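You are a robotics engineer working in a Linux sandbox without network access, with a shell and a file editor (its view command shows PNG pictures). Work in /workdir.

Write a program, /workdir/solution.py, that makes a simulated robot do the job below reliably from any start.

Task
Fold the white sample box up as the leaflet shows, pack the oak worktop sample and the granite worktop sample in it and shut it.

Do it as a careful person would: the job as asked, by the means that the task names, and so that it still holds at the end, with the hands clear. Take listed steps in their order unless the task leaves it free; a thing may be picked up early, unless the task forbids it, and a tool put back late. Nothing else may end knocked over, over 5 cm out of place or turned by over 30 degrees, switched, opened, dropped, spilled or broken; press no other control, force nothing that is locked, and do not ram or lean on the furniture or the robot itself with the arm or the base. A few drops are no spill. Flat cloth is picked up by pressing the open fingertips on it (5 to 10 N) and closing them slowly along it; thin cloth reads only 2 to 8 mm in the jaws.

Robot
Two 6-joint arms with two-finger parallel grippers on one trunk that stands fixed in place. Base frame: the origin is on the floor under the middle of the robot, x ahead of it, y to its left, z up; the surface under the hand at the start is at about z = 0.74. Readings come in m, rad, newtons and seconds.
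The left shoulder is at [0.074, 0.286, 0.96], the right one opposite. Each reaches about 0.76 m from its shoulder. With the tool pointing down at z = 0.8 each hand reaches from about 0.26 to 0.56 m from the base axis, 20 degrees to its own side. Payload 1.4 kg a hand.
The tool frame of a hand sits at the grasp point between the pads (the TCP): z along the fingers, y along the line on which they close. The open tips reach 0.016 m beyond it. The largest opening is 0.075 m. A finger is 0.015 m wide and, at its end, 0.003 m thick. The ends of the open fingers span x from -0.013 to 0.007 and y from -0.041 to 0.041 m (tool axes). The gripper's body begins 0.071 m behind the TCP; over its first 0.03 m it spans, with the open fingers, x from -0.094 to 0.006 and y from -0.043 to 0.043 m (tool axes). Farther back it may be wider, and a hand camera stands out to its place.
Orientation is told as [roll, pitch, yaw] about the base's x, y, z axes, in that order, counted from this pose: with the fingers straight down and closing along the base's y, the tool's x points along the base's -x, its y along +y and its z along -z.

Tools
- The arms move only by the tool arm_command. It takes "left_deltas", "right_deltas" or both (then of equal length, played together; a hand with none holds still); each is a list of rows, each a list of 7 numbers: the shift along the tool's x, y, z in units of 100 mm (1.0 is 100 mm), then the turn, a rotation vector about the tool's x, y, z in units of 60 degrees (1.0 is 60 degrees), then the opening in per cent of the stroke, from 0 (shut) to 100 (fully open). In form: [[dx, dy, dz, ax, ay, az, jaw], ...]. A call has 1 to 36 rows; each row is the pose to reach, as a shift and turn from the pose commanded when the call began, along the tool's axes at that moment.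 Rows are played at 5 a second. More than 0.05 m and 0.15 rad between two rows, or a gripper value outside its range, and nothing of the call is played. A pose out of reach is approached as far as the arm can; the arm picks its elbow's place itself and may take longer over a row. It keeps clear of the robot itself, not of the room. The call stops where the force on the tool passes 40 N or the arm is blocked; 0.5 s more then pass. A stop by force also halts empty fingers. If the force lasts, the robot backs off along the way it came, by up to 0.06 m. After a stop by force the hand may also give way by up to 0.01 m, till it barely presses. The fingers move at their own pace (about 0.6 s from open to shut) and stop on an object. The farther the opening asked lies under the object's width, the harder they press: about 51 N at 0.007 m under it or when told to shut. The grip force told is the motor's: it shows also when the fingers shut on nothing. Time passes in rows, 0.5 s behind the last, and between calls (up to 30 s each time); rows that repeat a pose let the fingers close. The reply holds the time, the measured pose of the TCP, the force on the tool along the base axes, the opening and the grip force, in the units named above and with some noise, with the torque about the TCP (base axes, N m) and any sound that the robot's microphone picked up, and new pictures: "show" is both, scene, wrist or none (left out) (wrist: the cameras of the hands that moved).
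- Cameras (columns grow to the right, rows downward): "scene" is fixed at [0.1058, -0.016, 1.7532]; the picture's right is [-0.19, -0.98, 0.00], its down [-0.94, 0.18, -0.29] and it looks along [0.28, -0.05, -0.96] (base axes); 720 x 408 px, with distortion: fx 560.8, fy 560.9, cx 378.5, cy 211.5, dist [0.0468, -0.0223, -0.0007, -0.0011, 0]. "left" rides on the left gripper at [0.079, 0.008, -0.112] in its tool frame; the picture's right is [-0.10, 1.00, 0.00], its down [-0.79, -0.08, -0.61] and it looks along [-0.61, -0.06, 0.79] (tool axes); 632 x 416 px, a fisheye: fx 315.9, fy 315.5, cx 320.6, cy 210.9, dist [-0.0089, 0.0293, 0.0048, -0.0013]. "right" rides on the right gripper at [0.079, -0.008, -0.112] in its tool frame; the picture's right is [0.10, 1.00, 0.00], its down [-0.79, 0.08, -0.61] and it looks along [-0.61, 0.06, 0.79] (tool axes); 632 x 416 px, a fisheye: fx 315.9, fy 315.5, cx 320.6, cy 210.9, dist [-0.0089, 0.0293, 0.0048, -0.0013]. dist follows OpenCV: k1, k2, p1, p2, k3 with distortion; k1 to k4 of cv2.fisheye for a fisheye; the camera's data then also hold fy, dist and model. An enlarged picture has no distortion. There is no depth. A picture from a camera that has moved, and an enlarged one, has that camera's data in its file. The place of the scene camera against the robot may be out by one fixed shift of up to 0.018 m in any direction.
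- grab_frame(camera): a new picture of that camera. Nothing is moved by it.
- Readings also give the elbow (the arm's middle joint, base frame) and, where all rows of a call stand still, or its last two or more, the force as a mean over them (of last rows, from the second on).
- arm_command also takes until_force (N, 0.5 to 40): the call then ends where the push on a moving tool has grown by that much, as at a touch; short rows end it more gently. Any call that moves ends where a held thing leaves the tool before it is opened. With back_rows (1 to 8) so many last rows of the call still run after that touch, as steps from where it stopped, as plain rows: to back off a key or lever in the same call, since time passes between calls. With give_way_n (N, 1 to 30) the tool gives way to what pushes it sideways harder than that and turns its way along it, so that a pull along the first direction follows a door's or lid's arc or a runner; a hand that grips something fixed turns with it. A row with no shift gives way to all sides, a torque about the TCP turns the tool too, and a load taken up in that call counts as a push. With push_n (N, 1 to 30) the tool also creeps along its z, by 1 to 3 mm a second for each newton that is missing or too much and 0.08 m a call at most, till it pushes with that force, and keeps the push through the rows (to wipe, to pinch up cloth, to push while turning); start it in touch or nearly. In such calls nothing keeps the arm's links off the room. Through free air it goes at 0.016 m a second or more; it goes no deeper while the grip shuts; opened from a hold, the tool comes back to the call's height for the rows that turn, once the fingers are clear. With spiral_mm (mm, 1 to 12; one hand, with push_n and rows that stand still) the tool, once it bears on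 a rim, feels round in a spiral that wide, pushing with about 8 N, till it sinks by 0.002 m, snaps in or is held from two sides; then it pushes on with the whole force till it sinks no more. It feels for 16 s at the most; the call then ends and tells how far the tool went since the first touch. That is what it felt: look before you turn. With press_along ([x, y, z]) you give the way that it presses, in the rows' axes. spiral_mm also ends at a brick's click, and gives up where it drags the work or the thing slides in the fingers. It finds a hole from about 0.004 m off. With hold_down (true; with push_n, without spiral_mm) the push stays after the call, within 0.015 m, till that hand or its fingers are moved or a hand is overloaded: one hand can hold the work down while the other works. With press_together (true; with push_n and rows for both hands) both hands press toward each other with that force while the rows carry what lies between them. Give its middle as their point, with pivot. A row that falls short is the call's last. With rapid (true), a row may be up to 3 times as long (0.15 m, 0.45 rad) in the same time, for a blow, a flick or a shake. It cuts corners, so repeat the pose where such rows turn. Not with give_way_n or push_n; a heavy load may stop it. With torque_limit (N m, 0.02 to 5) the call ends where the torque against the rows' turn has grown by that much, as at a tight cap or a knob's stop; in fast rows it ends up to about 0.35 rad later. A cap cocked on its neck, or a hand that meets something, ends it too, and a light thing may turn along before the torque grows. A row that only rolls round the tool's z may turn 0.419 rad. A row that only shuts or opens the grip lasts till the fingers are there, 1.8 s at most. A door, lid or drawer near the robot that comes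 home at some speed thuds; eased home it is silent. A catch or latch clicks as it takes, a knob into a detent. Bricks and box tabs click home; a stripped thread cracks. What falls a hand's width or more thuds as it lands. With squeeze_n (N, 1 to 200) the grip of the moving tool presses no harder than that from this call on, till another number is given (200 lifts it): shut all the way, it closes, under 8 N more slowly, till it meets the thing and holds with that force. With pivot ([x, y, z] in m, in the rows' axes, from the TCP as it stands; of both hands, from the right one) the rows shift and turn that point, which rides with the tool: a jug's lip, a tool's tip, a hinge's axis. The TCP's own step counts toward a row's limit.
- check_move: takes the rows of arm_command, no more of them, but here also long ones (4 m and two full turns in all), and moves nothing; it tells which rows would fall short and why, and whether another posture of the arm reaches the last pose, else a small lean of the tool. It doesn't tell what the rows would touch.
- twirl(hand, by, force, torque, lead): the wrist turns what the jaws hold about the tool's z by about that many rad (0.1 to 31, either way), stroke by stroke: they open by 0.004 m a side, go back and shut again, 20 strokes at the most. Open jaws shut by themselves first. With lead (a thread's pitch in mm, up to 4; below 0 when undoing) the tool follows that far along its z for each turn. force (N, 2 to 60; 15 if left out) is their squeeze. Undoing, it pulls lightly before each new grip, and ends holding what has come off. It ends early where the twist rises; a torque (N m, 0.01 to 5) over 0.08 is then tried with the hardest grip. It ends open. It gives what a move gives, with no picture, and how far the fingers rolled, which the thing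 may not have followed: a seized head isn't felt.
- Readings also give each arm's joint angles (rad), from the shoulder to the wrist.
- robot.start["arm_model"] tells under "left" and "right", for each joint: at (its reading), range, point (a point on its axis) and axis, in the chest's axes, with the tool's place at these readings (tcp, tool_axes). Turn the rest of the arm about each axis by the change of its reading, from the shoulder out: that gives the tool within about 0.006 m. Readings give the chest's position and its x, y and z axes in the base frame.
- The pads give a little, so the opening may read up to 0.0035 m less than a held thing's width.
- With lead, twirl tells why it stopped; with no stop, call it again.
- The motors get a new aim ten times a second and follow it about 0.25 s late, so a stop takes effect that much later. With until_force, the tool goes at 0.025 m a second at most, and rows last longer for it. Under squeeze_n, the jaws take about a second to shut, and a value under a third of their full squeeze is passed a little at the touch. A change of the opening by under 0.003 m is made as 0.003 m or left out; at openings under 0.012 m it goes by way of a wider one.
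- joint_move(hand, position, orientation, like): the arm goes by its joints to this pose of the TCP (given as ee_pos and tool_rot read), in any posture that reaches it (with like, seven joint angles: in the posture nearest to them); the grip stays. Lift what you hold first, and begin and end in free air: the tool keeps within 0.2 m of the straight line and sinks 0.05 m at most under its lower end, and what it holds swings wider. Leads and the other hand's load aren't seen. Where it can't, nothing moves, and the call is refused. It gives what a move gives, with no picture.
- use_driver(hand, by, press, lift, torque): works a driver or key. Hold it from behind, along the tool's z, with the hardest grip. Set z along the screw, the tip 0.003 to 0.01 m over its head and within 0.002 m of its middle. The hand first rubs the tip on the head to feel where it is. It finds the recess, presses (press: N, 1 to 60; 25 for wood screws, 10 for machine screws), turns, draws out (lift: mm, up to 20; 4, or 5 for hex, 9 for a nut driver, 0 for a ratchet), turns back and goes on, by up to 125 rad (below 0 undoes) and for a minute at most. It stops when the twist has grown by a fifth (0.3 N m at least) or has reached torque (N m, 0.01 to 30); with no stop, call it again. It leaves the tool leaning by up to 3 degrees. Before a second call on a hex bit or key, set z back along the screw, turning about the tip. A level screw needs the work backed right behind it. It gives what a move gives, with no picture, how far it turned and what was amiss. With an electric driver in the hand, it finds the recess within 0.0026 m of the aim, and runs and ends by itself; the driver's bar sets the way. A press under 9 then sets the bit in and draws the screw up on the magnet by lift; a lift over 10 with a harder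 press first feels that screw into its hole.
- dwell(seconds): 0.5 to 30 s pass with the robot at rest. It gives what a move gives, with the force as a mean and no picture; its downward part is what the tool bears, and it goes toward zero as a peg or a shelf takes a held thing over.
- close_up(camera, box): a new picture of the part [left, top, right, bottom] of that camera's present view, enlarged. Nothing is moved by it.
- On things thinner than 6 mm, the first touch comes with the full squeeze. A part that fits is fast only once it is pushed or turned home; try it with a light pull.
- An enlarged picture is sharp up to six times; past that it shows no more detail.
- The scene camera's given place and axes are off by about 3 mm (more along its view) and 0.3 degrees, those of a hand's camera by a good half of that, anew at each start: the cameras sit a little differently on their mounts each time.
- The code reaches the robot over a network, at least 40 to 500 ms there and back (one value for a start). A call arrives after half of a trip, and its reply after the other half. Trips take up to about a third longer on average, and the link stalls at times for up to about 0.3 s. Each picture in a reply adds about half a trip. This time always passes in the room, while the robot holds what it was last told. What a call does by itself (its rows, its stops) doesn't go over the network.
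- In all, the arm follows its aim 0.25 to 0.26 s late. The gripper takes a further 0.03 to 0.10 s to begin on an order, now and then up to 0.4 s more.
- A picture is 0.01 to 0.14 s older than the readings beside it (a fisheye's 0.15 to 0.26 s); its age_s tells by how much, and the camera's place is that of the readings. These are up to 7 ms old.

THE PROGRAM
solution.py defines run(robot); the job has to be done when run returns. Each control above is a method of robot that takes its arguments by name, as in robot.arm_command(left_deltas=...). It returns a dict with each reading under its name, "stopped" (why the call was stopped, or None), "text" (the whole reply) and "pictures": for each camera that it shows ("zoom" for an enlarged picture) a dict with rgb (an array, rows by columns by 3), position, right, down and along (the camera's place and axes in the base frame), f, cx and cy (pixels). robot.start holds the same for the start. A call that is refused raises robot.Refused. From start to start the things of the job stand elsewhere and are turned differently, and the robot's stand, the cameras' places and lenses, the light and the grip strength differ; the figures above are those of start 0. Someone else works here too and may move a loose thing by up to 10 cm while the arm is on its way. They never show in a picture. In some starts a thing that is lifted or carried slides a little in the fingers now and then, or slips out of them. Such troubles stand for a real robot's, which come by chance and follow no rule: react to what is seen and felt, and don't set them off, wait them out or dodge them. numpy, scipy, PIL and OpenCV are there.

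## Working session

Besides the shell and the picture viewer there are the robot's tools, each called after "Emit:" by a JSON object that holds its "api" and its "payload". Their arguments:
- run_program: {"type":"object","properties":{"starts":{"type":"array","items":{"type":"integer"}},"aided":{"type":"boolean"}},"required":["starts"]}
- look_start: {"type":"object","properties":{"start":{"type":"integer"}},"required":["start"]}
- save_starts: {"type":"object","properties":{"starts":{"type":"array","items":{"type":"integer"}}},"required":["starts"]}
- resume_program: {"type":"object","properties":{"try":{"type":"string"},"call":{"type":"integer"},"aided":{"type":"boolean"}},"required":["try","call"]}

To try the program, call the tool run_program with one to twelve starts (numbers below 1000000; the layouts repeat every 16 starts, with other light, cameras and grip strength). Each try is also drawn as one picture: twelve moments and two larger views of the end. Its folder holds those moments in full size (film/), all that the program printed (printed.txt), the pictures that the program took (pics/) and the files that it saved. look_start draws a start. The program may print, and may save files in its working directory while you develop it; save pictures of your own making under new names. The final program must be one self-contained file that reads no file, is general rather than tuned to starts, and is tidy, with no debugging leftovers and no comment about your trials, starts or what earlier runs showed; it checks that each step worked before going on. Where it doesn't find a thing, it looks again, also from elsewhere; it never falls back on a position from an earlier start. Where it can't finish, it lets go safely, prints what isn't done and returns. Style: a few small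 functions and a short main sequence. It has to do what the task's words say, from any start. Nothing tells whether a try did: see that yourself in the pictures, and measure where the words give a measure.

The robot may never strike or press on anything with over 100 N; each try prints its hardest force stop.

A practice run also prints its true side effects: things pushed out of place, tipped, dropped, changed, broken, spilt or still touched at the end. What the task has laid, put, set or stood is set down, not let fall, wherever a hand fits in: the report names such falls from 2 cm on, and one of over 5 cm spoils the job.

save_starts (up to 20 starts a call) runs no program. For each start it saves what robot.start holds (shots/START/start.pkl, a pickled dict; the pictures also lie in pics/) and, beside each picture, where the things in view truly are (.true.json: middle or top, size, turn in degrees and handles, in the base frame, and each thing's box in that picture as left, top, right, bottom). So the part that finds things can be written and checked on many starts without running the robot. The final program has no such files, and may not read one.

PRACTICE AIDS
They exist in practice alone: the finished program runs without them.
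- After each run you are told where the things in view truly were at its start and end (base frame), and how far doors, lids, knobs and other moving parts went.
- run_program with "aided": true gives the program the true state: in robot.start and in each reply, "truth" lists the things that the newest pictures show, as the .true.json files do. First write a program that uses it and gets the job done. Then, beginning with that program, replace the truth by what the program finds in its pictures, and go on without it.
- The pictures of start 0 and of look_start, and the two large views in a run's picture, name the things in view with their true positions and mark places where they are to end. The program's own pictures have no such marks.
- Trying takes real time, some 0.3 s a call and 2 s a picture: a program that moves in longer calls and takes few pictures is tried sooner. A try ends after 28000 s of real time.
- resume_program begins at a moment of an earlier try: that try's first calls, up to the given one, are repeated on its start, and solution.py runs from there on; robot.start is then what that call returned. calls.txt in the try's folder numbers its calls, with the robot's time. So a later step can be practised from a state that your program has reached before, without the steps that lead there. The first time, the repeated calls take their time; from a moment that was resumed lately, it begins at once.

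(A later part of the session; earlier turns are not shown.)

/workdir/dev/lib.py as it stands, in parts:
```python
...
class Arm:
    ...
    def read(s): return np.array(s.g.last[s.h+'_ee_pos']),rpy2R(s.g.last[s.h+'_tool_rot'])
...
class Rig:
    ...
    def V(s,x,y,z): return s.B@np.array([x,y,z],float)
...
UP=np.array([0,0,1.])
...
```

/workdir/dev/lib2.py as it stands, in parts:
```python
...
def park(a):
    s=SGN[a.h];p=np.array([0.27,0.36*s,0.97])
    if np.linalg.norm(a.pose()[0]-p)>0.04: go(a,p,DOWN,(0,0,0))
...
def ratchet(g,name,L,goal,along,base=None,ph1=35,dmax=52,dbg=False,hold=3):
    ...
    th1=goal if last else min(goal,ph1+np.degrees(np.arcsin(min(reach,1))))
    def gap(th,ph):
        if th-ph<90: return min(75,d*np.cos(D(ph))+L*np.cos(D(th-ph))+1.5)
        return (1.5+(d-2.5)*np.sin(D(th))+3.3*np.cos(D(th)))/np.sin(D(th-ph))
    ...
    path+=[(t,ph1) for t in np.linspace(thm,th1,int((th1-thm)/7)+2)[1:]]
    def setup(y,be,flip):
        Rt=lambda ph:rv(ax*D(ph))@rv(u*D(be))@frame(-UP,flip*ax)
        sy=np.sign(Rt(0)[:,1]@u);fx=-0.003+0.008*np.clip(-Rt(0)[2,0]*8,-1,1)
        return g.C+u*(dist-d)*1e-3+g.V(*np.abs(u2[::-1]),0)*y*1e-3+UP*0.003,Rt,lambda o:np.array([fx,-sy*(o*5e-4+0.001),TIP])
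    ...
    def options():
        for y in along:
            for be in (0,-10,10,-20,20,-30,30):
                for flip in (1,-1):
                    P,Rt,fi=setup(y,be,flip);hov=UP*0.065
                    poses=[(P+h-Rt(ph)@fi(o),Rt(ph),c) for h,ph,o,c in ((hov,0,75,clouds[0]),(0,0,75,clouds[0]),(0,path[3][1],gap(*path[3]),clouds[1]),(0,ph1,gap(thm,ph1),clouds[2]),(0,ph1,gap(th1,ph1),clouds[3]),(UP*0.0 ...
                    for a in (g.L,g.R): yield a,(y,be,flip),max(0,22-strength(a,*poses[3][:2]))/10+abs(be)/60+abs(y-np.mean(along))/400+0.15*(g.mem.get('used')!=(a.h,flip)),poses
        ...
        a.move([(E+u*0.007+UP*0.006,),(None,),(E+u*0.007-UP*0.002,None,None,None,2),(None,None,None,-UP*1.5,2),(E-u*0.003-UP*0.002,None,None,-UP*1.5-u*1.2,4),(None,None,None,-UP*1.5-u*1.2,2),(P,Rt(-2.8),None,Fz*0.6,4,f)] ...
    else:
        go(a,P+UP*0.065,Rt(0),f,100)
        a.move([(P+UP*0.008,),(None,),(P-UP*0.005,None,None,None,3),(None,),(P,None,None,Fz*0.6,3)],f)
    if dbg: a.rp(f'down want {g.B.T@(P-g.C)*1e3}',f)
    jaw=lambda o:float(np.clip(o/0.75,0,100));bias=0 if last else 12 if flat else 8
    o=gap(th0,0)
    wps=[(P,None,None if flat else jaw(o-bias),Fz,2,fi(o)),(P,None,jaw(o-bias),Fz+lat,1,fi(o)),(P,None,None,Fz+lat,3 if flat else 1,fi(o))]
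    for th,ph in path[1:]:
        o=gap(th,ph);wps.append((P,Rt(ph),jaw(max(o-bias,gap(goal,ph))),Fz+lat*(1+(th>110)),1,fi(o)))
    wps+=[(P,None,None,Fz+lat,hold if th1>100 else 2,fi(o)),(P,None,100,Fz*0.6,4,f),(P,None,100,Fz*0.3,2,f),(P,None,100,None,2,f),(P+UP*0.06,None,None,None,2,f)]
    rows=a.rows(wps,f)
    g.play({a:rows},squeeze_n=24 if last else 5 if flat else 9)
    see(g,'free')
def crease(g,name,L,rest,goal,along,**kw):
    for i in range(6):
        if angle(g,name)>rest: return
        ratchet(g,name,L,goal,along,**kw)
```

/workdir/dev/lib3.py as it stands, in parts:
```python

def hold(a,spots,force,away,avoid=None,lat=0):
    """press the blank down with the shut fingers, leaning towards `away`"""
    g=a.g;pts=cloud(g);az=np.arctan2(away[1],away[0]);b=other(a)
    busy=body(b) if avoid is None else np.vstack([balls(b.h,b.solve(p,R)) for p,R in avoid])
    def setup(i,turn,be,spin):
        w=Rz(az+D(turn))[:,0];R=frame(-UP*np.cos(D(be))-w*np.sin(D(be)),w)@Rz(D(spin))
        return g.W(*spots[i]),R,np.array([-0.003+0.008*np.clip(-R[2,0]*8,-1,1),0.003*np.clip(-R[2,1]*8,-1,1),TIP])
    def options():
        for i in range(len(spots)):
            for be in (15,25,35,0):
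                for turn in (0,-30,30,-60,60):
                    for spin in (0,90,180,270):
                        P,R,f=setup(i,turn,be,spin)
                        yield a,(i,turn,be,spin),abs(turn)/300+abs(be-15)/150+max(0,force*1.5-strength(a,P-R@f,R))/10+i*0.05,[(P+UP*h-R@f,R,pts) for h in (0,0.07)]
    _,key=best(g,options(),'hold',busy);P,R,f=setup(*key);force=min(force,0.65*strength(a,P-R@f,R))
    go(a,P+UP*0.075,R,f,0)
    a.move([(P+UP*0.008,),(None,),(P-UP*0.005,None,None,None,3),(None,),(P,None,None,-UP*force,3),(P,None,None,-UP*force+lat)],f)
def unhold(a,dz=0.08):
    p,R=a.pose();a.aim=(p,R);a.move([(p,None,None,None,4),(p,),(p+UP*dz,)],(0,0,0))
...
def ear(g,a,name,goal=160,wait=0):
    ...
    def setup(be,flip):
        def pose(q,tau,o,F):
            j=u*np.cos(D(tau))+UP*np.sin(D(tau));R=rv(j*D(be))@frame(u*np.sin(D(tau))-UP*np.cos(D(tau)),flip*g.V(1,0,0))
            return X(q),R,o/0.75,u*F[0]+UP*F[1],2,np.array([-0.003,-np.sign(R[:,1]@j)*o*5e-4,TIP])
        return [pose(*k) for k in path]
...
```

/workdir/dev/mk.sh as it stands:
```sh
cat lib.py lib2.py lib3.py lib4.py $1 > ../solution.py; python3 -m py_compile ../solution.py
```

```bash
cd /workdir/dev; python3 - <<'E'
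s=open('lib2.py').read()
old=s[s.index("    def gap(th,ph):"):s.index("    def setup(y,be,flip):")]
new='''    gap=lambda th,ph:min(75,d*np.cos(D(ph))+L*np.cos(D(th-ph))+1.5)
    thm=min(th1,ph1+90);path=[(th0+(thm-th0)*k,ph1*k) for k in np.linspace(0,1,8)]
    if not last: path=[(min(th1,ph+np.degrees(np.arcsin(min(1,(s0+d*np.sin(D(ph)))/L)))),ph) for _,ph in path]
    path=[(th,ph,gap(th,ph)) for th,ph in path];r=d*np.sin(D(ph1))
    for t in np.linspace(thm,th1,int((th1-thm)/7)+2)[1:]:
        x,z=d+r*np.cos(D(t))+1.4*np.sin(D(t)),r*np.sin(D(t))-1.4*np.cos(D(t))-1.4
        path.append((t,np.degrees(np.arctan2(z,x)),np.hypot(x,z)) if t>ph1+90 else path[-1])
'''
s=s.replace(old,new)
s=s.replace("(0,path[3][1],gap(*path[3]),clouds[1]),(0,ph1,gap(thm,ph1),clouds[2]),(0,ph1,gap(th1,ph1),clouds[3]),(UP*0.03,ph1,75,clouds[0]))]","(0,*path[3][1:],clouds[1]),(0,*path[7][1:],clouds[2]),(0,*path[-1][1:],clouds[3]),(UP*0.03,ph1,75,clouds[0]))]")
s=s.replace('''    for th,ph in path[1:]:
        o=gap(th,ph);wps.append((P,Rt(ph),jaw(max(o-bias,gap(goal,ph))),Fz+lat*(1+(th>110)),1,fi(o)))
    wps+=[(P,None,None,Fz+lat,hold if th1>100 else 2,fi(o)),(P,None,100,Fz*0.6,4,f)''','''    for th,ph,o in path[1:]: wps.append((P,Rt(ph),jaw(o-bias),Fz+lat*(1+(th>110)),1,fi(o)))
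    wps+=[(P,None,None,Fz+lat,hold if th1>100 else 2,fi(o)),(P,Rt(ph1),jaw(path[7][2]),Fz,3,fi(path[7][2])),(P,None,100,Fz*0.6,4,f)''')
open('lib2.py','w').write(s)
E
cat > g1.py <<'E'
FROM=('063_start8',198)
def main(g,W,V,L,R):
    u=V(0,1,0);unhold(L);park(L)
    hold(R,[(0,-73,52)],14,-u,bes=(35,25,45))
    ear(g,L,'lbe');ear(g,L,'rbe');unhold(R);park(R)
    crease(g,'lw',42,84,155,(213,200,226))
    crease(g,'rw',42,84,155,(213,200,226))
    crease(g,'flap',43,90,168,(0,-20,20))
E
python3 - <<'E'
s=open('lib3.py').read()
s=s.replace("def hold(a,spots,force,away,avoid=None,lat=0):","def hold(a,spots,force,away,avoid=None,lat=0,bes=(15,25,35,0)):").replace("for be in (15,25,35,0):","for be in bes:").replace("abs(be-15)/150","abs(be-bes[0])/150")
open('lib3.py','w').write(s)
E
sh mk.sh g1.py
```

```text
(no output)
```

Emit:
{"api": "resume_program", "payload": {"try": "063_start8", "call": 198, "aided": true}}

```text
start 8: the program ran to its end; ended at 413 s after 4 calls; force stops 0; side effects: sample box roll is still touched; picture: runs/064_start8/film.png
truly, at the start (base frame, m): white sample box middle [0.435, -0.031, 0.741], turned 4.0 degrees; oak worktop sample middle [0.518, 0.355, 0.75], turned 154.0 degrees; white sample box inside top [0.435, -0.03, 0.743], turned 4.0 degrees; granite worktop sample middle [0.533, -0.407, 0.75], turned 36.0 degrees; white sample box left lid wing middle [0.321, 0.162, 0.741], turned to 0.0 degrees (shut 90.0, open 0.0); white sample box left front ear middle [0.331, -0.141, 0.741], turned to -0.0 degrees (shut 90.0, open 0.0); white sample box lid middle [0.421, 0.165, 0.741], turned to 0.0 degrees (shut 90.0, open 0.0); white sample box lid flap middle [0.415, 0.257, 0.741], turned to 0.0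 degrees (shut 90.0, open 0.0); white sample box inner wall middle [0.446, -0.188, 0.741], turned to 0.0 degrees (shut 90.0, open 0.0); white sample box wall top middle [0.444, -0.16, 0.741], turned to -0.0 degrees (shut 90.0, open 0.0); white sample box left back ear middle [0.317, 0.061, 0.741], turned to 0.0 degrees (shut 90.0, open 0.0); white sample box back wall middle [0.428, 0.07, 0.741], turned to -0.0 degrees (shut 90.0, open 0.0); white sample box front wall middle [0.442, -0.132, 0.741], turned to -0.0 degrees (shut 90.0, open 0.0); white sample box left side middle [0.324, -0.039, 0.741], turned to 0.0 degrees (shut 90.0, open 0.0); white sample box right lid wing middle [0.521, 0.176, 0.741], turned to 0.0 degrees (shut 90.0, open 0.0); white sample box right back ear middle [0.539, 0.077, 0.741], turned to 0.0 degrees (shut 90.0, open 0.0)
truly, at the end (base frame, m): white sample box middle [0.403, -0.036, 0.742], turned 2.0 degrees; oak worktop sample middle [0.518, 0.355, 0.75], turned 154.0 degrees; white sample box inside top [0.403, -0.034, 0.743], turned 2.0 degrees; granite worktop sample middle [0.533, -0.407, 0.75], turned 36.0 degrees; white sample box wall top middle [0.406, -0.109, 0.791], turned to 90.0 degrees (shut 90.0, open 0.0); white sample box front wall middle [0.407, -0.113, 0.766], turned to 89.4 degrees (shut 90.0, open 0.0); white sample box inner wall middle [0.406, -0.106, 0.766], turned to 89.1 degrees (shut 90.0, open 0.0); white sample box left side middle [0.317, -0.039, 0.766], turned to 89.2 degrees (shut 90.0, open 0.0); white sample box right side middle [0.49, -0.032, 0.766], turned to 89.2 degrees (shut 90.0, open 0.0); white sample box back wall middle [0.399, 0.065, 0.742], turned to -0.2 degrees (shut 90.0, open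 0.0); white sample box right back ear middle [0.489, 0.068, 0.766], turned to -5.1 degrees (shut 90.0, open 0.0); white sample box left back ear middle [0.31, 0.061, 0.766], turned to -6.5 degrees (shut 90.0, open 0.0); white sample box lid flap middle [0.392, 0.253, 0.741], turned to 0.1 degrees (shut 90.0, open 0.0); leaflet middle [0.683, -0.026, 0.873], turned -88.0 degrees; white sample box lid middle [0.396, 0.161, 0.742], turned to 0.0 degrees (shut 90.0, open 0.0); white sample box left lid wing middle [0.295, 0.16, 0.742], turned to 0.1 degrees (shut 90.0, open 0.0)
truly, parts that move: white sample box left lid wing turns from 90 (shut) to 0 (open) degrees: 0 at the start, 0 to 0.1 on the way, 0.1 at the end; white sample box left front ear turns from 90 (shut) to 0 (open) degrees: -0 at the start, -0 to 89.6 on the way, 89.6 at the end; white sample box lid turns from 90 (shut) to 0 (open) degrees: 0 at the start, 0 to 0 on the way, 0 at the end; white sample box lid flap turns from 90 (shut) to 0 (open) degrees: 0 at the start, 0 to 0.1 on the way, 0.1 at the end; white sample box inner wall turns from 90 (shut) to 0 (open) degrees: 0 at the start, 0 to 100.6 on the way, 89.1 at the end; white sample box wall top turns from 90 (shut) to 0 (open) degrees: -0 at the start, -0 to 90 on the way, 90 at the end; white sample box left back ear turns from 90 (shut) to 0 (open) degrees: 0 at the start, -6.5 to 0 on the way, -6.5 at the end; white sample box back wall turns from 90 (shut) to 0 (open) degrees: -0 at the start, -0.2 to -0 on the way, -0.2 at the end
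 plan hold right (0, 0, 35, 0) m 0.62 c 86
 plan lbe left ((-130, 117.3), -30, 1) m -0.14 c -9000
Traceback (most recent call last):
  File "solution.py", line 478, in plan_grip
    a,(spot,be,flip)=best(g,options(),name,busy)
                     ~~~~^^^^^^^^^^^^^^^^^^^^^^^
  File "solution.py", line 367, in best
    if top[0]<-5: raise ValueError('no plan '+tag)
                  ^^^^^^^^^^^^^^^^^^^^^^^^^^^^^^^^
ValueError: no plan lbe
```

```bash
cd /workdir/dev; ls -la; wc -l lib*.py g1.py; cat lib.py
```

```text
total 180
drwxr-xr-x 3 agent agent  4096 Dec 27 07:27 .
drwxr-xr-x 8 agent agent  4096 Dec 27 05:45 ..
-rw-r--r-- 1 agent agent   655 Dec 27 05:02 an1.py
-rw-r--r-- 1 agent agent  1253 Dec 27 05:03 an2.py
-rw-r--r-- 1 agent agent  1024 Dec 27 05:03 an3.py
-rw-r--r-- 1 agent agent  1306 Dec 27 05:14 an4.py
-rw-r--r-- 1 agent agent   983 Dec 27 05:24 an5.py
-rw-r--r-- 1 agent agent  8029 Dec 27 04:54 base.py
drwxr-xr-x 2 agent agent  4096 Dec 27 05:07 cal
-rw-r--r-- 1 agent agent   481 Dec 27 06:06 crop.py
-rw-r--r-- 1 agent agent   982 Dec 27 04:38 e1.py
-rw-r--r-- 1 agent agent  1111 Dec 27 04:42 e2.py
-rw-r--r-- 1 agent agent  1039 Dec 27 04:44 e3.py
-rw-r--r-- 1 agent agent  1399 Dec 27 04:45 e4.py
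-rw-r--r-- 1 agent agent   902 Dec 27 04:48 e5.py
-rw-r--r-- 1 agent agent  1389 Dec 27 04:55 e6.py
-rw-r--r-- 1 agent agent   805 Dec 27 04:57 e7.py
-rw-r--r-- 1 agent agent  1143 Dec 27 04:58 e8.py
-rw-r--r-- 1 agent agent   725 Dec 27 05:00 e9.py
-rw-r--r-- 1 agent agent   234 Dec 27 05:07 f1.py
-rw-r--r-- 1 agent agent  1120 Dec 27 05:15 f2.py
-rw-r--r-- 1 agent agent   475 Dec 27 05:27 f3.py
-rw-r--r-- 1 agent agent   480 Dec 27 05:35 f4.py
-rw-r--r-- 1 agent agent  1055 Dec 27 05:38 f5.py
-rw-r--r-- 1 agent agent  2941 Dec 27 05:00 fitcam.py
-rw-r--r-- 1 agent agent   304 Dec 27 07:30 g1.py
-rw-r--r-- 1 agent agent  1741 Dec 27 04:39 geo.py
-rw-r--r-- 1 agent agent   790 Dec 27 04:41 kin.py
-rw-r--r-- 1 agent agent 18071 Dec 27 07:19 lib.py
-rw-r--r-- 1 agent agent  9803 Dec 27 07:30 lib2.py
-rw-r--r-- 1 agent agent  7339 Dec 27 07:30 lib3.py
-rw-r--r-- 1 agent agent  2155 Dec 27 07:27 lib4.py
-rw-r--r-- 1 agent agent    93 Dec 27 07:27 mk.sh
-rw-r--r-- 1 agent agent   585 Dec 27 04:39 mont.py
-rw-r--r-- 1 agent agent   197 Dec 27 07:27 off.py
-rw-r--r-- 1 agent agent   795 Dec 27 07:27 t.py
-rw-r--r-- 1 agent agent  1028 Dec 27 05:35 top.py
  299 lib.py
  146 lib2.py
  113 lib3.py
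   35 lib4.py
    8 g1.py
  601 total
import cv2, numpy as np, pickle, os, json, re
from scipy.spatial.transform import Rotation as Rot
from scipy.ndimage import map_coordinates, gaussian_filter1d
from scipy.optimize import least_squares
np.set_printoptions(precision=1, suppress=True, linewidth=200)
DOWN = np.diag([-1.0, 1.0, -1.0]); TIP = 0.016; TABLE=0.74; D=np.radians
def rv(v): return Rot.from_rotvec(v).as_matrix()
def logR(R): return Rot.from_matrix(R).as_rotvec()
def rpy2R(r): return Rot.from_euler('xyz', r).as_matrix() @ DOWN
def R2rpy(R): return Rot.from_matrix(R @ DOWN).as_euler('xyz')
def Rz(a): return rv([0,0,a])
def unit(v): v=np.array(v,float); return v/np.linalg.norm(v)
def frame(z, x):
    z=unit(z); x=unit(np.array(x,float)-z*(z@np.array(x,float))); return np.c_[x,np.cross(z,x),z]
SGN={'left':1,'right':-1}
R00=np.array([[0,0,1.],[0,1,0],[-1,0,0]])
LIM=np.array([[-2.5,2.5],[-1.536,2.059],[-1.536,1.483],[-1.536,1.536],[-1.536,1.536],[-2.059,2.059]])
KP=np.array([80,80,80,10,10,10.]); DB=np.array([4,11,11,6,6,7])*1e-3
def theta(h,q):
    s=SGN[h]; return np.array([-s*q[0],q[1],q[3]-np.pi/2,q[4],s*(q[5]-np.pi/2),-s*q[6]])
def qof(h,t):
    s=SGN[h]; return [float(v) for v in (-s*t[0],t[1],0,t[2]+np.pi/2,t[3],s*t[4]+np.pi/2,-s*t[5])]
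def fk(h,t,pts=False):
    R=Rz(t[0]);p=np.array([0.06,0.3*SGN[h],0.96]);P=[p]
    for d,a in (([0.02,0,0],[0,t[1],0]),([0,0,0.264],[0,t[2],0]),([0.245,0,0.06],[0,t[3],0]),([0.074,0,0],[0,0,t[4]]),([0.035,0,0],[t[5],0,0])):
        p=p+R@d;R=R@rv(a);P.append(p)
    p=p+R@[0.1313,0,-0.044]
    return (p,R@R00,np.array(P)) if pts else (p,R@R00)
def ik(h,p,R):
    w=p-0.044*R[:,0]-0.1663*R[:,2]-[0.06,0.3*SGN[h],0.96]
    t1=np.arctan2(w[1],w[0])
    a,t5,t6=Rot.from_matrix(Rz(-t1)@R@R00.T).as_euler('YZX')
    if a<-1.5: a+=2*np.pi
    r,z=np.hypot(w[0],w[1])-0.02-0.074*np.cos(a),w[2]+0.074*np.sin(a)
    L1,L2=0.264,np.hypot(0.245,0.06);c=(r*r+z*z-L1*L1-L2*L2)/(2*L1*L2)
    if abs(c)>1: return None
    e=np.arccos(c);t2=np.arctan2(r,z)-np.arctan2(L2*np.sin(e),L1+L2*c);t3=e-np.arctan2(0.245,0.06)
    return np.array([t1,t2,t3,a-t2-t3,t5,t6])
def margin(h,p,R):
    t=ik(h,p,R)
    return -1 if t is None else float(np.min(np.minimum(t-LIM[:,0],LIM[:,1]-t)))
def jac(h,t,pt=None):
    p,R,P=fk(h,t,True); pt=p if pt is None else pt
    Q=Rz(t[0]);y=Q[:,1];Q=Q@rv([0,t[1]+t[2]+t[3],0])
    ax=np.array([[0,0,1.],y,y,y,Q[:,2],R[:,2]])
    return np.vstack([np.cross(ax,pt-P).T,ax.T])
def project(c,P):
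    d=np.asarray(P,float)-np.asarray(c['position'])
    x,y,z=d@np.asarray(c['right']),d@np.asarray(c['down']),d@np.asarray(c['along'])
    k=c.get('dist')
    if c.get('model')=='fisheye':
        r=np.hypot(x,y)+1e-12;t=np.arctan2(r,z);t2=t*t
        s=t*(1+t2*(k[0]+t2*(k[1]+t2*(k[2]+t2*k[3]))))/r
        a,b=x*s,y*s
    else:
        a,b=x/z,y/z
        if k is not None:
            r2=a*a+b*b;s=1+r2*(k[0]+r2*(k[1]+r2*k[4]))
            a,b=a*s+2*k[2]*a*b+k[3]*(r2+2*a*a),b*s+k[2]*(r2+2*b*b)+2*k[3]*a*b
    return np.stack([a*c['f']+c['cx'],b*c.get('fy',c['f'])+c['cy']],-1)
HALF=np.array([(0,-181),(31,-181),(34,-184),(63,-184),(66,-181),(81.5,-181),(83.5,-127.5),(88.5,-127.5),(88.5,-80),(90,-80),(90,-134),(124,-134),(134.5,-114),(134.5,-74.5),(136.5,-74.5),(136.5,74.5),(134.5,74.5),(134.5,112),(124,131),(90,131),(90,80),(87.5,80),(87.5,127.5),(83,127.5),(83,133.5),(90,134.5),(100,141),(110,154),(124,178),(124,249),(83,264),(83,271.5),(78,271.5),(66,312),(0,312)])/1000
OUT=np.vstack([HALF,(HALF*[-1,1])[::-1]])
def outline_samples(step=0.004):
    P=[];N=[]
    for a,b in zip(OUT,np.roll(OUT,-1,0)):
        L=np.linalg.norm(b-a)
        if L<0.012 or (abs(abs(a[0])-0.089)<0.0018 and abs(a[0]-b[0])<1e-6): continue
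        t=(b-a)/L
        for s in np.arange(0.003,L-0.002,step): P.append(a+t*s);N.append([t[1],-t[0]])
    return np.array(P),np.array(N)
SP,SN=outline_samples()
def moved(c,x,piv):
    Q=rv(x[3:6]);d=dict(c)
    d['position']=Q@(np.array(c['position'])-piv)+piv+x[:3]
    for k in('right','down','along'): d[k]=Q@np.array(c[k])
    return d
def fitview(c,C,yaw,piv,x=None,ranges=(30,20,12,7,4,3,3)):
    img=cv2.GaussianBlur(c['rgb'][...,2].astype('f4'),(0,0),0.8)
    P=np.c_[SP,np.full(len(SP),0.0028)]@Rz(yaw).T+[C[0],C[1],TABLE];N=np.c_[SN,np.zeros(len(SP))]@Rz(yaw).T
    T=np.cross([0,0,1],N)
    x=np.zeros(6) if x is None else x.copy()
    H,W_=img.shape
    for rng in ranges:
        cm=moved(c,x,piv);uv=project(cm,P);t=project(cm,P+T*1e-3)-uv;t/=np.linalg.norm(t,axis=1)[:,None]
        n=np.c_[t[:,1],-t[:,0]];n*=np.sign(((project(cm,P+N*1e-3)-uv)*n).sum(1))[:,None]
        s=np.arange(-rng-4,rng+4.01,0.5);Q=uv[:,None]+n[:,None]*s[None,:,None]
        pr=map_coordinates(img,[Q[...,1],Q[...,0]],order=1,mode='nearest')
        gr=-gaussian_filter1d(pr,1.5,axis=1,order=1)*2
        inner=np.roll(pr,7,1);outer=np.roll(pr,-7,1)
        ok0=(uv[:,0]>3)&(uv[:,0]<W_-4)&(uv[:,1]>3)&(uv[:,1]<H-4)
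        white=np.percentile(pr[ok0],80) if ok0.sum()>10 else 200
        gr[(inner<0.7*white)|(outer<0.22*white)]=0;gr[:,:8]=0;gr[:,-8:]=0
        k=gr.argmax(1).clip(1,len(s)-2);i=np.arange(len(k));g0=gr[i,k]
        d=s[k]+0.5*np.clip(0.5*(gr[i,k-1]-gr[i,k+1])/(gr[i,k-1]-2*g0+gr[i,k+1]-1e-9),-0.5,0.5)
        ok=ok0&(g0>0.04*white)
        tgt=(uv*n).sum(1)+d
        f=lambda x:((project(moved(c,x,piv),P[ok])*n[ok]).sum(1)-tgt[ok])
        for it in range(5):
            r=f(x);J=np.stack([(f(x+e*1e-5)-r)/1e-5 for e in np.eye(6)],1)
            sc=max(0.5,rng/5);w=1/(1+(r/sc)**2)**(1 if rng>6 else 2)
            Pr=np.diag(1/np.array([0.02]*3+[0.1]*3)**2)*sc**2
            A=J.T@(J*w[:,None])+Pr;x=x-np.linalg.solve(A,J.T@(w*r)+Pr@x)
    return x,int((np.abs(r)<1).sum()),np.linalg.inv(A)
class Arm:
    def __init__(s,g,h):
        s.g,s.h=g,h; s.off=np.zeros(6); s.shift=np.zeros(3); s.cam=np.zeros(6)
        s.cmd=s.read()+(100.,); s.F=np.zeros(3); s.aim=None; s.sg=np.zeros(6)
    def read(s): return np.array(s.g.last[s.h+'_ee_pos']),rpy2R(s.g.last[s.h+'_tool_rot'])
    def joints(s):
        t=ik(s.h,*s.read())
        return theta(s.h,s.g.last[s.h+'_joint angles']) if t is None else t
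    def pose(s):
        p,R=fk(s.h,s.joints()+s.off); return p+s.shift,R
    def solve(s,p,R):
        t=ik(s.h,p-s.shift,R)
        if t is None or (t-s.off<LIM[:,0]).any() or (t-s.off>LIM[:,1]).any(): raise ValueError(f'unreachable {s.h} {1e3*p} {None if t is None else np.degrees(t)}')
        return t-s.off
    def camera(s,c):
        p0,R0=s.read();p,R=s.pose();Q=R@rv(s.cam[3:])@R0.T;d=dict(c)
        d['position']=p+R@(R0.T@(c['position']-p0)+s.cam[:3])
        for k in('right','down','along'): d[k]=Q@c[k]
        return d
    def rows(s,wps,f=(0,0,TIP),step=0.02,astep=0.1):
        f0=np.array(f,float);h=s.h
        tp=s.joints();pt,R0=s.aim or s.pose();p0=pt+R0@f0;j0=s.cmd[2];F0=s.F;rows=[];sg=s.sg
        for w in wps:
            p,R,j,F,n,f=(list(w)+[None]*6)[:6]
            p=p0 if p is None else np.array(p,float);R=R0 if R is None else R;j=j0 if j is None else j;f=f0 if f is None else np.array(f,float)
            F=np.zeros(3) if F is None else np.array(F,float);a=logR(R@R0.T)
            n=int(max(n or 1,np.ceil(np.linalg.norm(p-p0)/step-1e-6),np.ceil(np.linalg.norm(a)/astep-1e-6),np.ceil(np.linalg.norm(F-F0)/5)))
            for i in range(1,n+1):
                u=i/n;pi=p0+(p-p0)*u;Ri=rv(a*u)@R0;Fi=F0+(F-F0)*u;fi=f0+(f-f0)*u
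                t=s.solve(pi-Ri@fi,Ri)
                d=t-tp;sg=np.where(np.abs(d)>3e-4,np.clip(d/0.002,-1,1),sg);tp=t
                q=fk(h,t)[0];dt=jac(h,t,q+Ri@fi)[:3].T@Fi/KP;dt*=min(1,0.185/(1e-9+np.linalg.norm(fk(h,t+dt)[0]-q)))
                rows.append(fk(h,t+DB*sg+dt)+(j0+(j-j0)*u,))
            p0,R0,j0,F0,f0=p,R,j,F,f
        s.aim=(p0-R0@f0,R0);s.F=F0;s.sg=sg
        out=[];prev=s.cmd
        for r in rows:
            a=logR(r[1]@prev[1].T)
            n=int(max(1,np.ceil(np.linalg.norm(r[0]-prev[0])/0.048),np.ceil(np.linalg.norm(a)/0.145)))
            out+=[(prev[0]+(r[0]-prev[0])*i/n,rv(a*i/n)@prev[1],r[2]) for i in range(1,n+1)];prev=r
        return out
    def move(s,wps,f=(0,0,TIP),step=0.02,**kw): return s.g.play({s:s.rows(wps,f,step)},**kw)
    def jump(s,p,R,f=(0,0,TIP)):
        p=np.array(p,float)-R@np.array(f,float);t=s.solve(p,R);pc,Rc=fk(s.h,t)
        r=s.g.r.joint_move(hand=s.h,position=[float(x) for x in pc],orientation=[float(x) for x in R2rpy(Rc)],like=qof(s.h,t))
        s.cmd=(pc,Rc,s.cmd[2]);s.aim=(p,R);s.F=np.zeros(3);s.sg=np.zeros(6)
        return s.g.rec(r)
    def look(s): return s.camera(s.g.rec(s.g.r.grab_frame(camera=s.h))['pictures'][s.h])
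    def rp(s,tag='',f=(0,0,TIP)):
        p,R=s.pose();g=s.g;q=g.B.T@(p+R@np.array(f)-g.C)*1e3
        e=np.degrees(logR(R@s.aim[1].T)) if s.aim else np.zeros(3)
        print(f"[{g.n}] {tag} {s.h[0].upper()} tip {q} F {g.B.T@g.last[s.h+'_force']} rot {g.B.T@e} o {g.last[s.h+'_opening']*1e3:.1f}")
class Rig:
    def __init__(s,robot):
        s.r=robot;s.last=robot.start;s.n=0;s.log=[];s.sc=robot.start['pictures'].get('scene')
        s.L,s.R=Arm(s,'left'),Arm(s,'right');s.C=np.zeros(3);s.B=np.eye(3);s.mem={}
    def state(s): return pickle.dumps(([{k:v for k,v in vars(a).items() if k!='g'} for a in (s.L,s.R)],s.C,s.B,{k:v for k,v in s.last.items() if k not in('pictures','arm_model')},s.mem))
    def rec(s,r):
        s.n+=1
        if 'left_ee_pos' in r: s.last=r
        s.log.append(s.state());return r
    def mark(s): s.log[-1]=s.state()
    def play(s,paths,show='none',**kw):
        arms=(s.L,s.R);n=max(len(v) for v in paths.values());moving=list(paths);again=4
        todo=[[paths[a][min(i,len(paths[a])-1)] if a in paths else a.cmd for a in arms] for i in range(n)]
        while todo:
            rows=[];prev=[a.cmd for a in arms]
            for row in todo:
                W=[logR(q[1]@p[1].T) for p,q in zip(prev,row)]
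                n=int(np.ceil(max(1,*[np.linalg.norm(q[0]-p[0])/0.048 for p,q in zip(prev,row)],*[np.linalg.norm(w)/0.145 for w in W])))
                rows+=[[(p[0]+(q[0]-p[0])*i/n,rv(w*i/n)@p[1],q[2]) for p,q,w in zip(prev,row,W)] for i in range(1,n+1)];prev=row
            now,todo=rows[:36],rows[36:];arg={}
            for k,a in enumerate(arms):
                p0,R0,_=a.cmd
                if a in moving: arg[a.h+'_deltas']=[[*map(float,R0.T@(p-p0)*10),*map(float,logR(R0.T@R)/(np.pi/3)),float(j)] for p,R,j in (r[k] for r in now)]
            r=s.r.arm_command(show='none' if todo else show,**arg,**kw);s.last=r;why=r['stopped']
            for k,a in enumerate(arms): a.cmd=a.read()+(now[-1][k][2],) if why else now[-1][k]
            if why: print('STOPPED',why[:70])
            if re.search('click|sound|heard|thud',r['text'],re.I): print('SOUND',[l[:150] for l in r['text'].split('\n') if re.search('click|sound|heard|thud',l,re.I)],[(k,r[k]) for k in r if 'sound' in k])
            if 'out of reach' in r['text']: print([l[:170] for l in r['text'].split('\n') if 'out of reach' in l])
            if why and 'left the tool' in why and again:
                again-=1;todo=rows[max(0,int(re.search(r'row (\d+)',why)[1])-2):];moving=arms;kw={}
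            elif why or 'out of reach' in r['text']:
                todo=[]
                for a in arms if why else moving: a.cmd=a.read()+(a.cmd[2],);a.aim=None;a.F=np.zeros(3)
            s.rec(r)
        return r
    def W(s,x,y,z): return s.C+s.B@np.array([x,y,z])*1e-3
    def V(s,x,y,z): return s.B@np.array([x,y,z],float)
    def zoom(s,P,half=0.12):
        c=s.sc;u,v=project(c,P);w=half/((np.array(P)-c['position'])@c['along'])*c['f'];H,W=c['rgb'].shape[:2]
        return s.rec(s.r.close_up(camera='scene',box=[int(max(0,u-w*1.75)),int(max(0,v-w)),int(min(W-1,u+w*1.75)),int(min(H-1,v+w))]))
    def save(s): pickle.dump((s.log,s.sc),open('log.pkl','wb'))
def resume(robot,run,n):
    log,sc=pickle.load(open(f'/workdir/runs/{run}/log.pkl','rb'))
    robot.start.setdefault('pictures',{})
    arms,C,B,last,mem=pickle.loads(log[n-1])
    st=robot.start;robot.start=dict(last,pictures={});g=Rig(robot);robot.start=st
    g.log=log[:n];g.n=n;g.sc=sc;g.C,g.B,g.mem=C,B,mem
    for a,d in zip((g.L,g.R),arms): vars(a).update(d)
    return g
def tr(r):
    T=r['truth'] if isinstance(r['truth'],list) else r['truth']['things']
    return {t['name'].replace('white sample box','box').replace('box ',''):t for t in T}
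ABBR=lambda k:''.join(w[0] for w in k.split()) if ' ' in k else k
def show(g,tag='',cam='scene',upd=False):
    r=g.rec(g.r.grab_frame(camera=cam));T=tr(r);b=T.get('box');s=''
    if b:
        yaw=b['yaw'];y0=np.degrees(np.arctan2(g.B[1,0],g.B[0,0]));dy=(yaw-y0+90)%180-90
        s=f"box {1e3*g.B.T@(np.array(b['centre'])-g.C)} dyaw {dy:.0f} tilt {b['tilt']}"
        if upd: g.C=np.r_[b['centre'][:2],TABLE];g.B=Rz(D(y0+dy));g.mark()
    print(f'[{g.n}]',tag,s,' '.join(f"{ABBR(k)}={t['now']}" for k,t in T.items() if 'now' in t and abs(t['now'])>0.6))
    return T
def true_box(g):
    T=tr(g.r.start);g.C=np.r_[T['box']['centre'][:2],TABLE]
    k=[t for n,t in T.items() if n=='lid' or n=='back wall' or n=='lid flap'][0];d=np.array(k['centre'])-g.C
    y=np.degrees(np.arctan2(d[1],d[0]))-90;y0=T['box']['yaw'];g.B=Rz(D(y0+180*np.round((y-y0)/180)))
def calibrate(g,a):
    yaw=np.arctan2(g.B[1,0],g.B[0,0]);views=[]
    base=np.array([0.06,0.3*SGN[a.h],0]);mid=g.W(0,60,0);az=np.arctan2(*(mid-base)[1::-1]);A=Rz(az);x=None
    for roll,out,side,dx,dz in ((0,.1,0,-.05,.16),(-1.3,.3,.3,-.04,.12),(-.7,.7,-.3,-.02,.09),(0,.3,.5,-.1,.08),(.7,.7,.3,-.02,.14),(1.3,.2,-.4,-.05,.1),(0,0,-.3,-.12,.09)):
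        R=A@frame([out,side,-1],[-np.cos(roll),-np.sin(roll),0]);p=mid+A@[dx,0,dz]
        p[0]=max(p[0],0.28)
        for k in range(20):
            if margin(a.h,p,R)<0.12: p=p-A[:,0]*0.01
        try: a.jump(p,R,(0,0,0))
        except (g.r.Refused,ValueError): print('refused',roll);continue
        a.move([(None,None,None,None,1)])
        c=a.look();p,R=a.pose();t=a.joints()
        x,n,S=fitview(c,g.C,yaw,p)
        if n>80: views.append((t,moved(c,x,p)['position'],rv(x[3:])@R@rv(a.cam[3:]),p+x[:3],S,R.T@(c['position']-p)-a.cam[:3]));solve_cal(a,views)
        print(a.h,n,x[:3]*1e3,np.degrees(x[3:]))
    r=solve_cal(a,views);print('off',np.degrees(a.off),'shift',a.shift*1e3,'cam',a.cam[:3]*1e3,np.degrees(a.cam[3:]),'res',r)
def solve_cal(a,views):
    def res(k,raw=False):
        out=[]
        for t,cpos,Qm,pp,S,cp in views:
            p,R=fk(a.h,t+k[:6]);pos=p+k[6:9]+R@(cp+k[9:12]);Q=R@rv(k[12:15])
            e=np.r_[pos-cpos,logR(Q@Qm.T)]
            e[:3]+=np.cross(e[3:],pp-cpos)
            out.append(e if raw else np.linalg.cholesky(np.linalg.inv(S+np.diag([1e-3]*3+[3e-3]*3)**2)).T@e)
        return np.array(out) if raw else np.r_[np.concatenate(out),k/np.array([0.035]*6+[0.002]*3+[0.002]*3+[0.003]*3)]
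    k=least_squares(res,np.r_[a.off,a.shift,a.cam],x_scale=0.01).x
    a.off,a.shift,a.cam=k[:6],k[6:9],k[9:];a.aim=None
    e=res(k,True);return np.r_[e[:,:3].std(0)*1e3,np.degrees(e[:,3:].std(0))]

UP=np.array([0,0,1.])
def pinch(g,a,H,u,d,top,be,flip,L=50,sq=14,pr=25,th=0,end=None):
    ax=np.cross(u,UP)
    Rt=lambda ph: rv(ax*D(ph))@rv(u*D(be))@frame(-UP,flip*ax)
    sy=np.sign(Rt(0)[:,1]@u);fx=0 if be==0 else 0.006*np.sign(-Rt(0)[2,0])
    fi=lambda o:np.array([fx,-sy*(o/2+0.0015),TIP])
    P=H-u*d*1e-3+UP*0.003;Fz=-UP*pr;ph0=-2.3 if th==0 else 0
    if np.linalg.norm(a.pose()[0]-P)>0.12: a.jump(P+UP*0.04,Rt(ph0),fi(0.075))
    a.move([(P+UP*0.01,Rt(ph0),100,None,3),(P+UP*0.01,),(P-UP*0.005,None,100,None,3),(None,),(P,None,100,Fz*0.6,3)],fi(0.075));a.rp('down',fi(0.075))
    o=min(0.075,(d+L*np.cos(D(th)))*1e-3)
    a.move([(P,None,0,Fz,1),(P,None,0,Fz,5,fi(o))],fi(0.075),squeeze_n=sq);a.rp('squeeze',fi(g.last[a.h+'_opening']))
    o=g.last[a.h+'_opening'];o2=o-0.005 if end is None else end*1e-3
    a.move([(P,Rt(top),0,Fz,5,fi(o2)),(P,None,0,Fz,2)],fi(o));o=g.last[a.h+'_opening'];a.rp(top,fi(o));show(g,cam=a.h)
    a.move([(P,None,100,Fz*0.4,4,fi(0.075)),(P+UP*0.015,None,100,None,2),(P+UP*0.03+u*0.0,Rt(0),100,None,2)],fi(o))
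    return show(g,'free',cam=a.h,upd=True)
def touch(a,P,R,force,jaw,f=(0,0,TIP),high=0.05):
    if np.linalg.norm(a.pose()[0]-P)>0.1 or np.linalg.norm(logR(a.pose()[1]@R.T))>0.5: a.jump(P+UP*high,R,f)
    a.move([(P+UP*0.012,R,jaw,None,3),(None,),(P-UP*0.005,None,None,None,3),(None,),(P,None,None,-UP*force,3)],f)
def lift(a,dz=0.06,f=(0,0,TIP)):
    p,R=a.pose();a.aim=(p,R);p=p+R@np.array(f,float);a.move([(p,None,None,None,3),(p+UP*dz,)],f)
def sweep(a,H,u,n,L,h,face,th0,th1,R,f,k=0.32,rest=None,ds=18,pre=2.0,dbg=None,t=0.0015,back=True):
    """turn a panel (hinge H, flat along u, turning towards n) with the finger point f"""
    U=lambda s:u*np.cos(D(s))+n*np.sin(D(s));N=lambda s:U(s+90);f=np.array(f,float)
    rest=th0 if rest is None else rest;A=lambda s:np.c_[N(s),U(s),np.cross(u,n)]
    def force(s,bias):
        r=L-h*np.clip((s-face+20)/25,0,1)
        return A(s)@(bias+[k*D(s-max(rest,0.6*(s-10)))/r,-pre*np.clip((80-s)/30,0,1),0])
    spot=lambda s:H+U(s)*L-U(max(s,face))*h-N(s)*t
    S=np.arange(th0-20,th1+25,0.5);PS=np.array([spot(s) for s in S]);now=th0;bias=np.zeros(3)
    for i in range(18):
        aim=min(now+ds,th1)
        a.move([(spot(s)+force(s,bias)*FLEX,R,None,force(s,bias)) for s in np.linspace(now,aim,4)[1:]],f)
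        p,Q=a.pose();p=p+Q@f-force(aim,bias)*FLEX;now=S[np.argmin(np.linalg.norm(PS-p,axis=1))]
        J=jac(a.h,a.joints(),p)[:3];e=spot(aim)-p
        if dbg: print(f'   aim {aim:.0f} now {now:.0f} F {A(aim).T@force(aim,bias)} e {A(aim).T@e*1e3}',end=' ');dbg()
        if now>th1-3: break
        db=A(aim).T@(np.linalg.solve((J/KP)@J.T,e))*0.6;db*=min(1,2.5/np.linalg.norm(db))
        if now<face-20: db[1]=0
        bias=np.clip(bias*[1,0.7,0.7]+db,-6,6)
    if back:
        back=0.6*(now-10)-12
        a.move([(spot(s),R,None,force(max(s,back+12),0)*0.5) for s in np.linspace(now,back,6)[1:]],f)
    return now
FLEX=0.0004
def run(robot):
    import traceback
    g=resume(robot,*FROM) if FROM else Rig(robot)
    try: main(g,g.W,g.V,g.L,g.R)
    except Exception: print(traceback.format_exc(limit=-2)[-500:])
    g.save()
```

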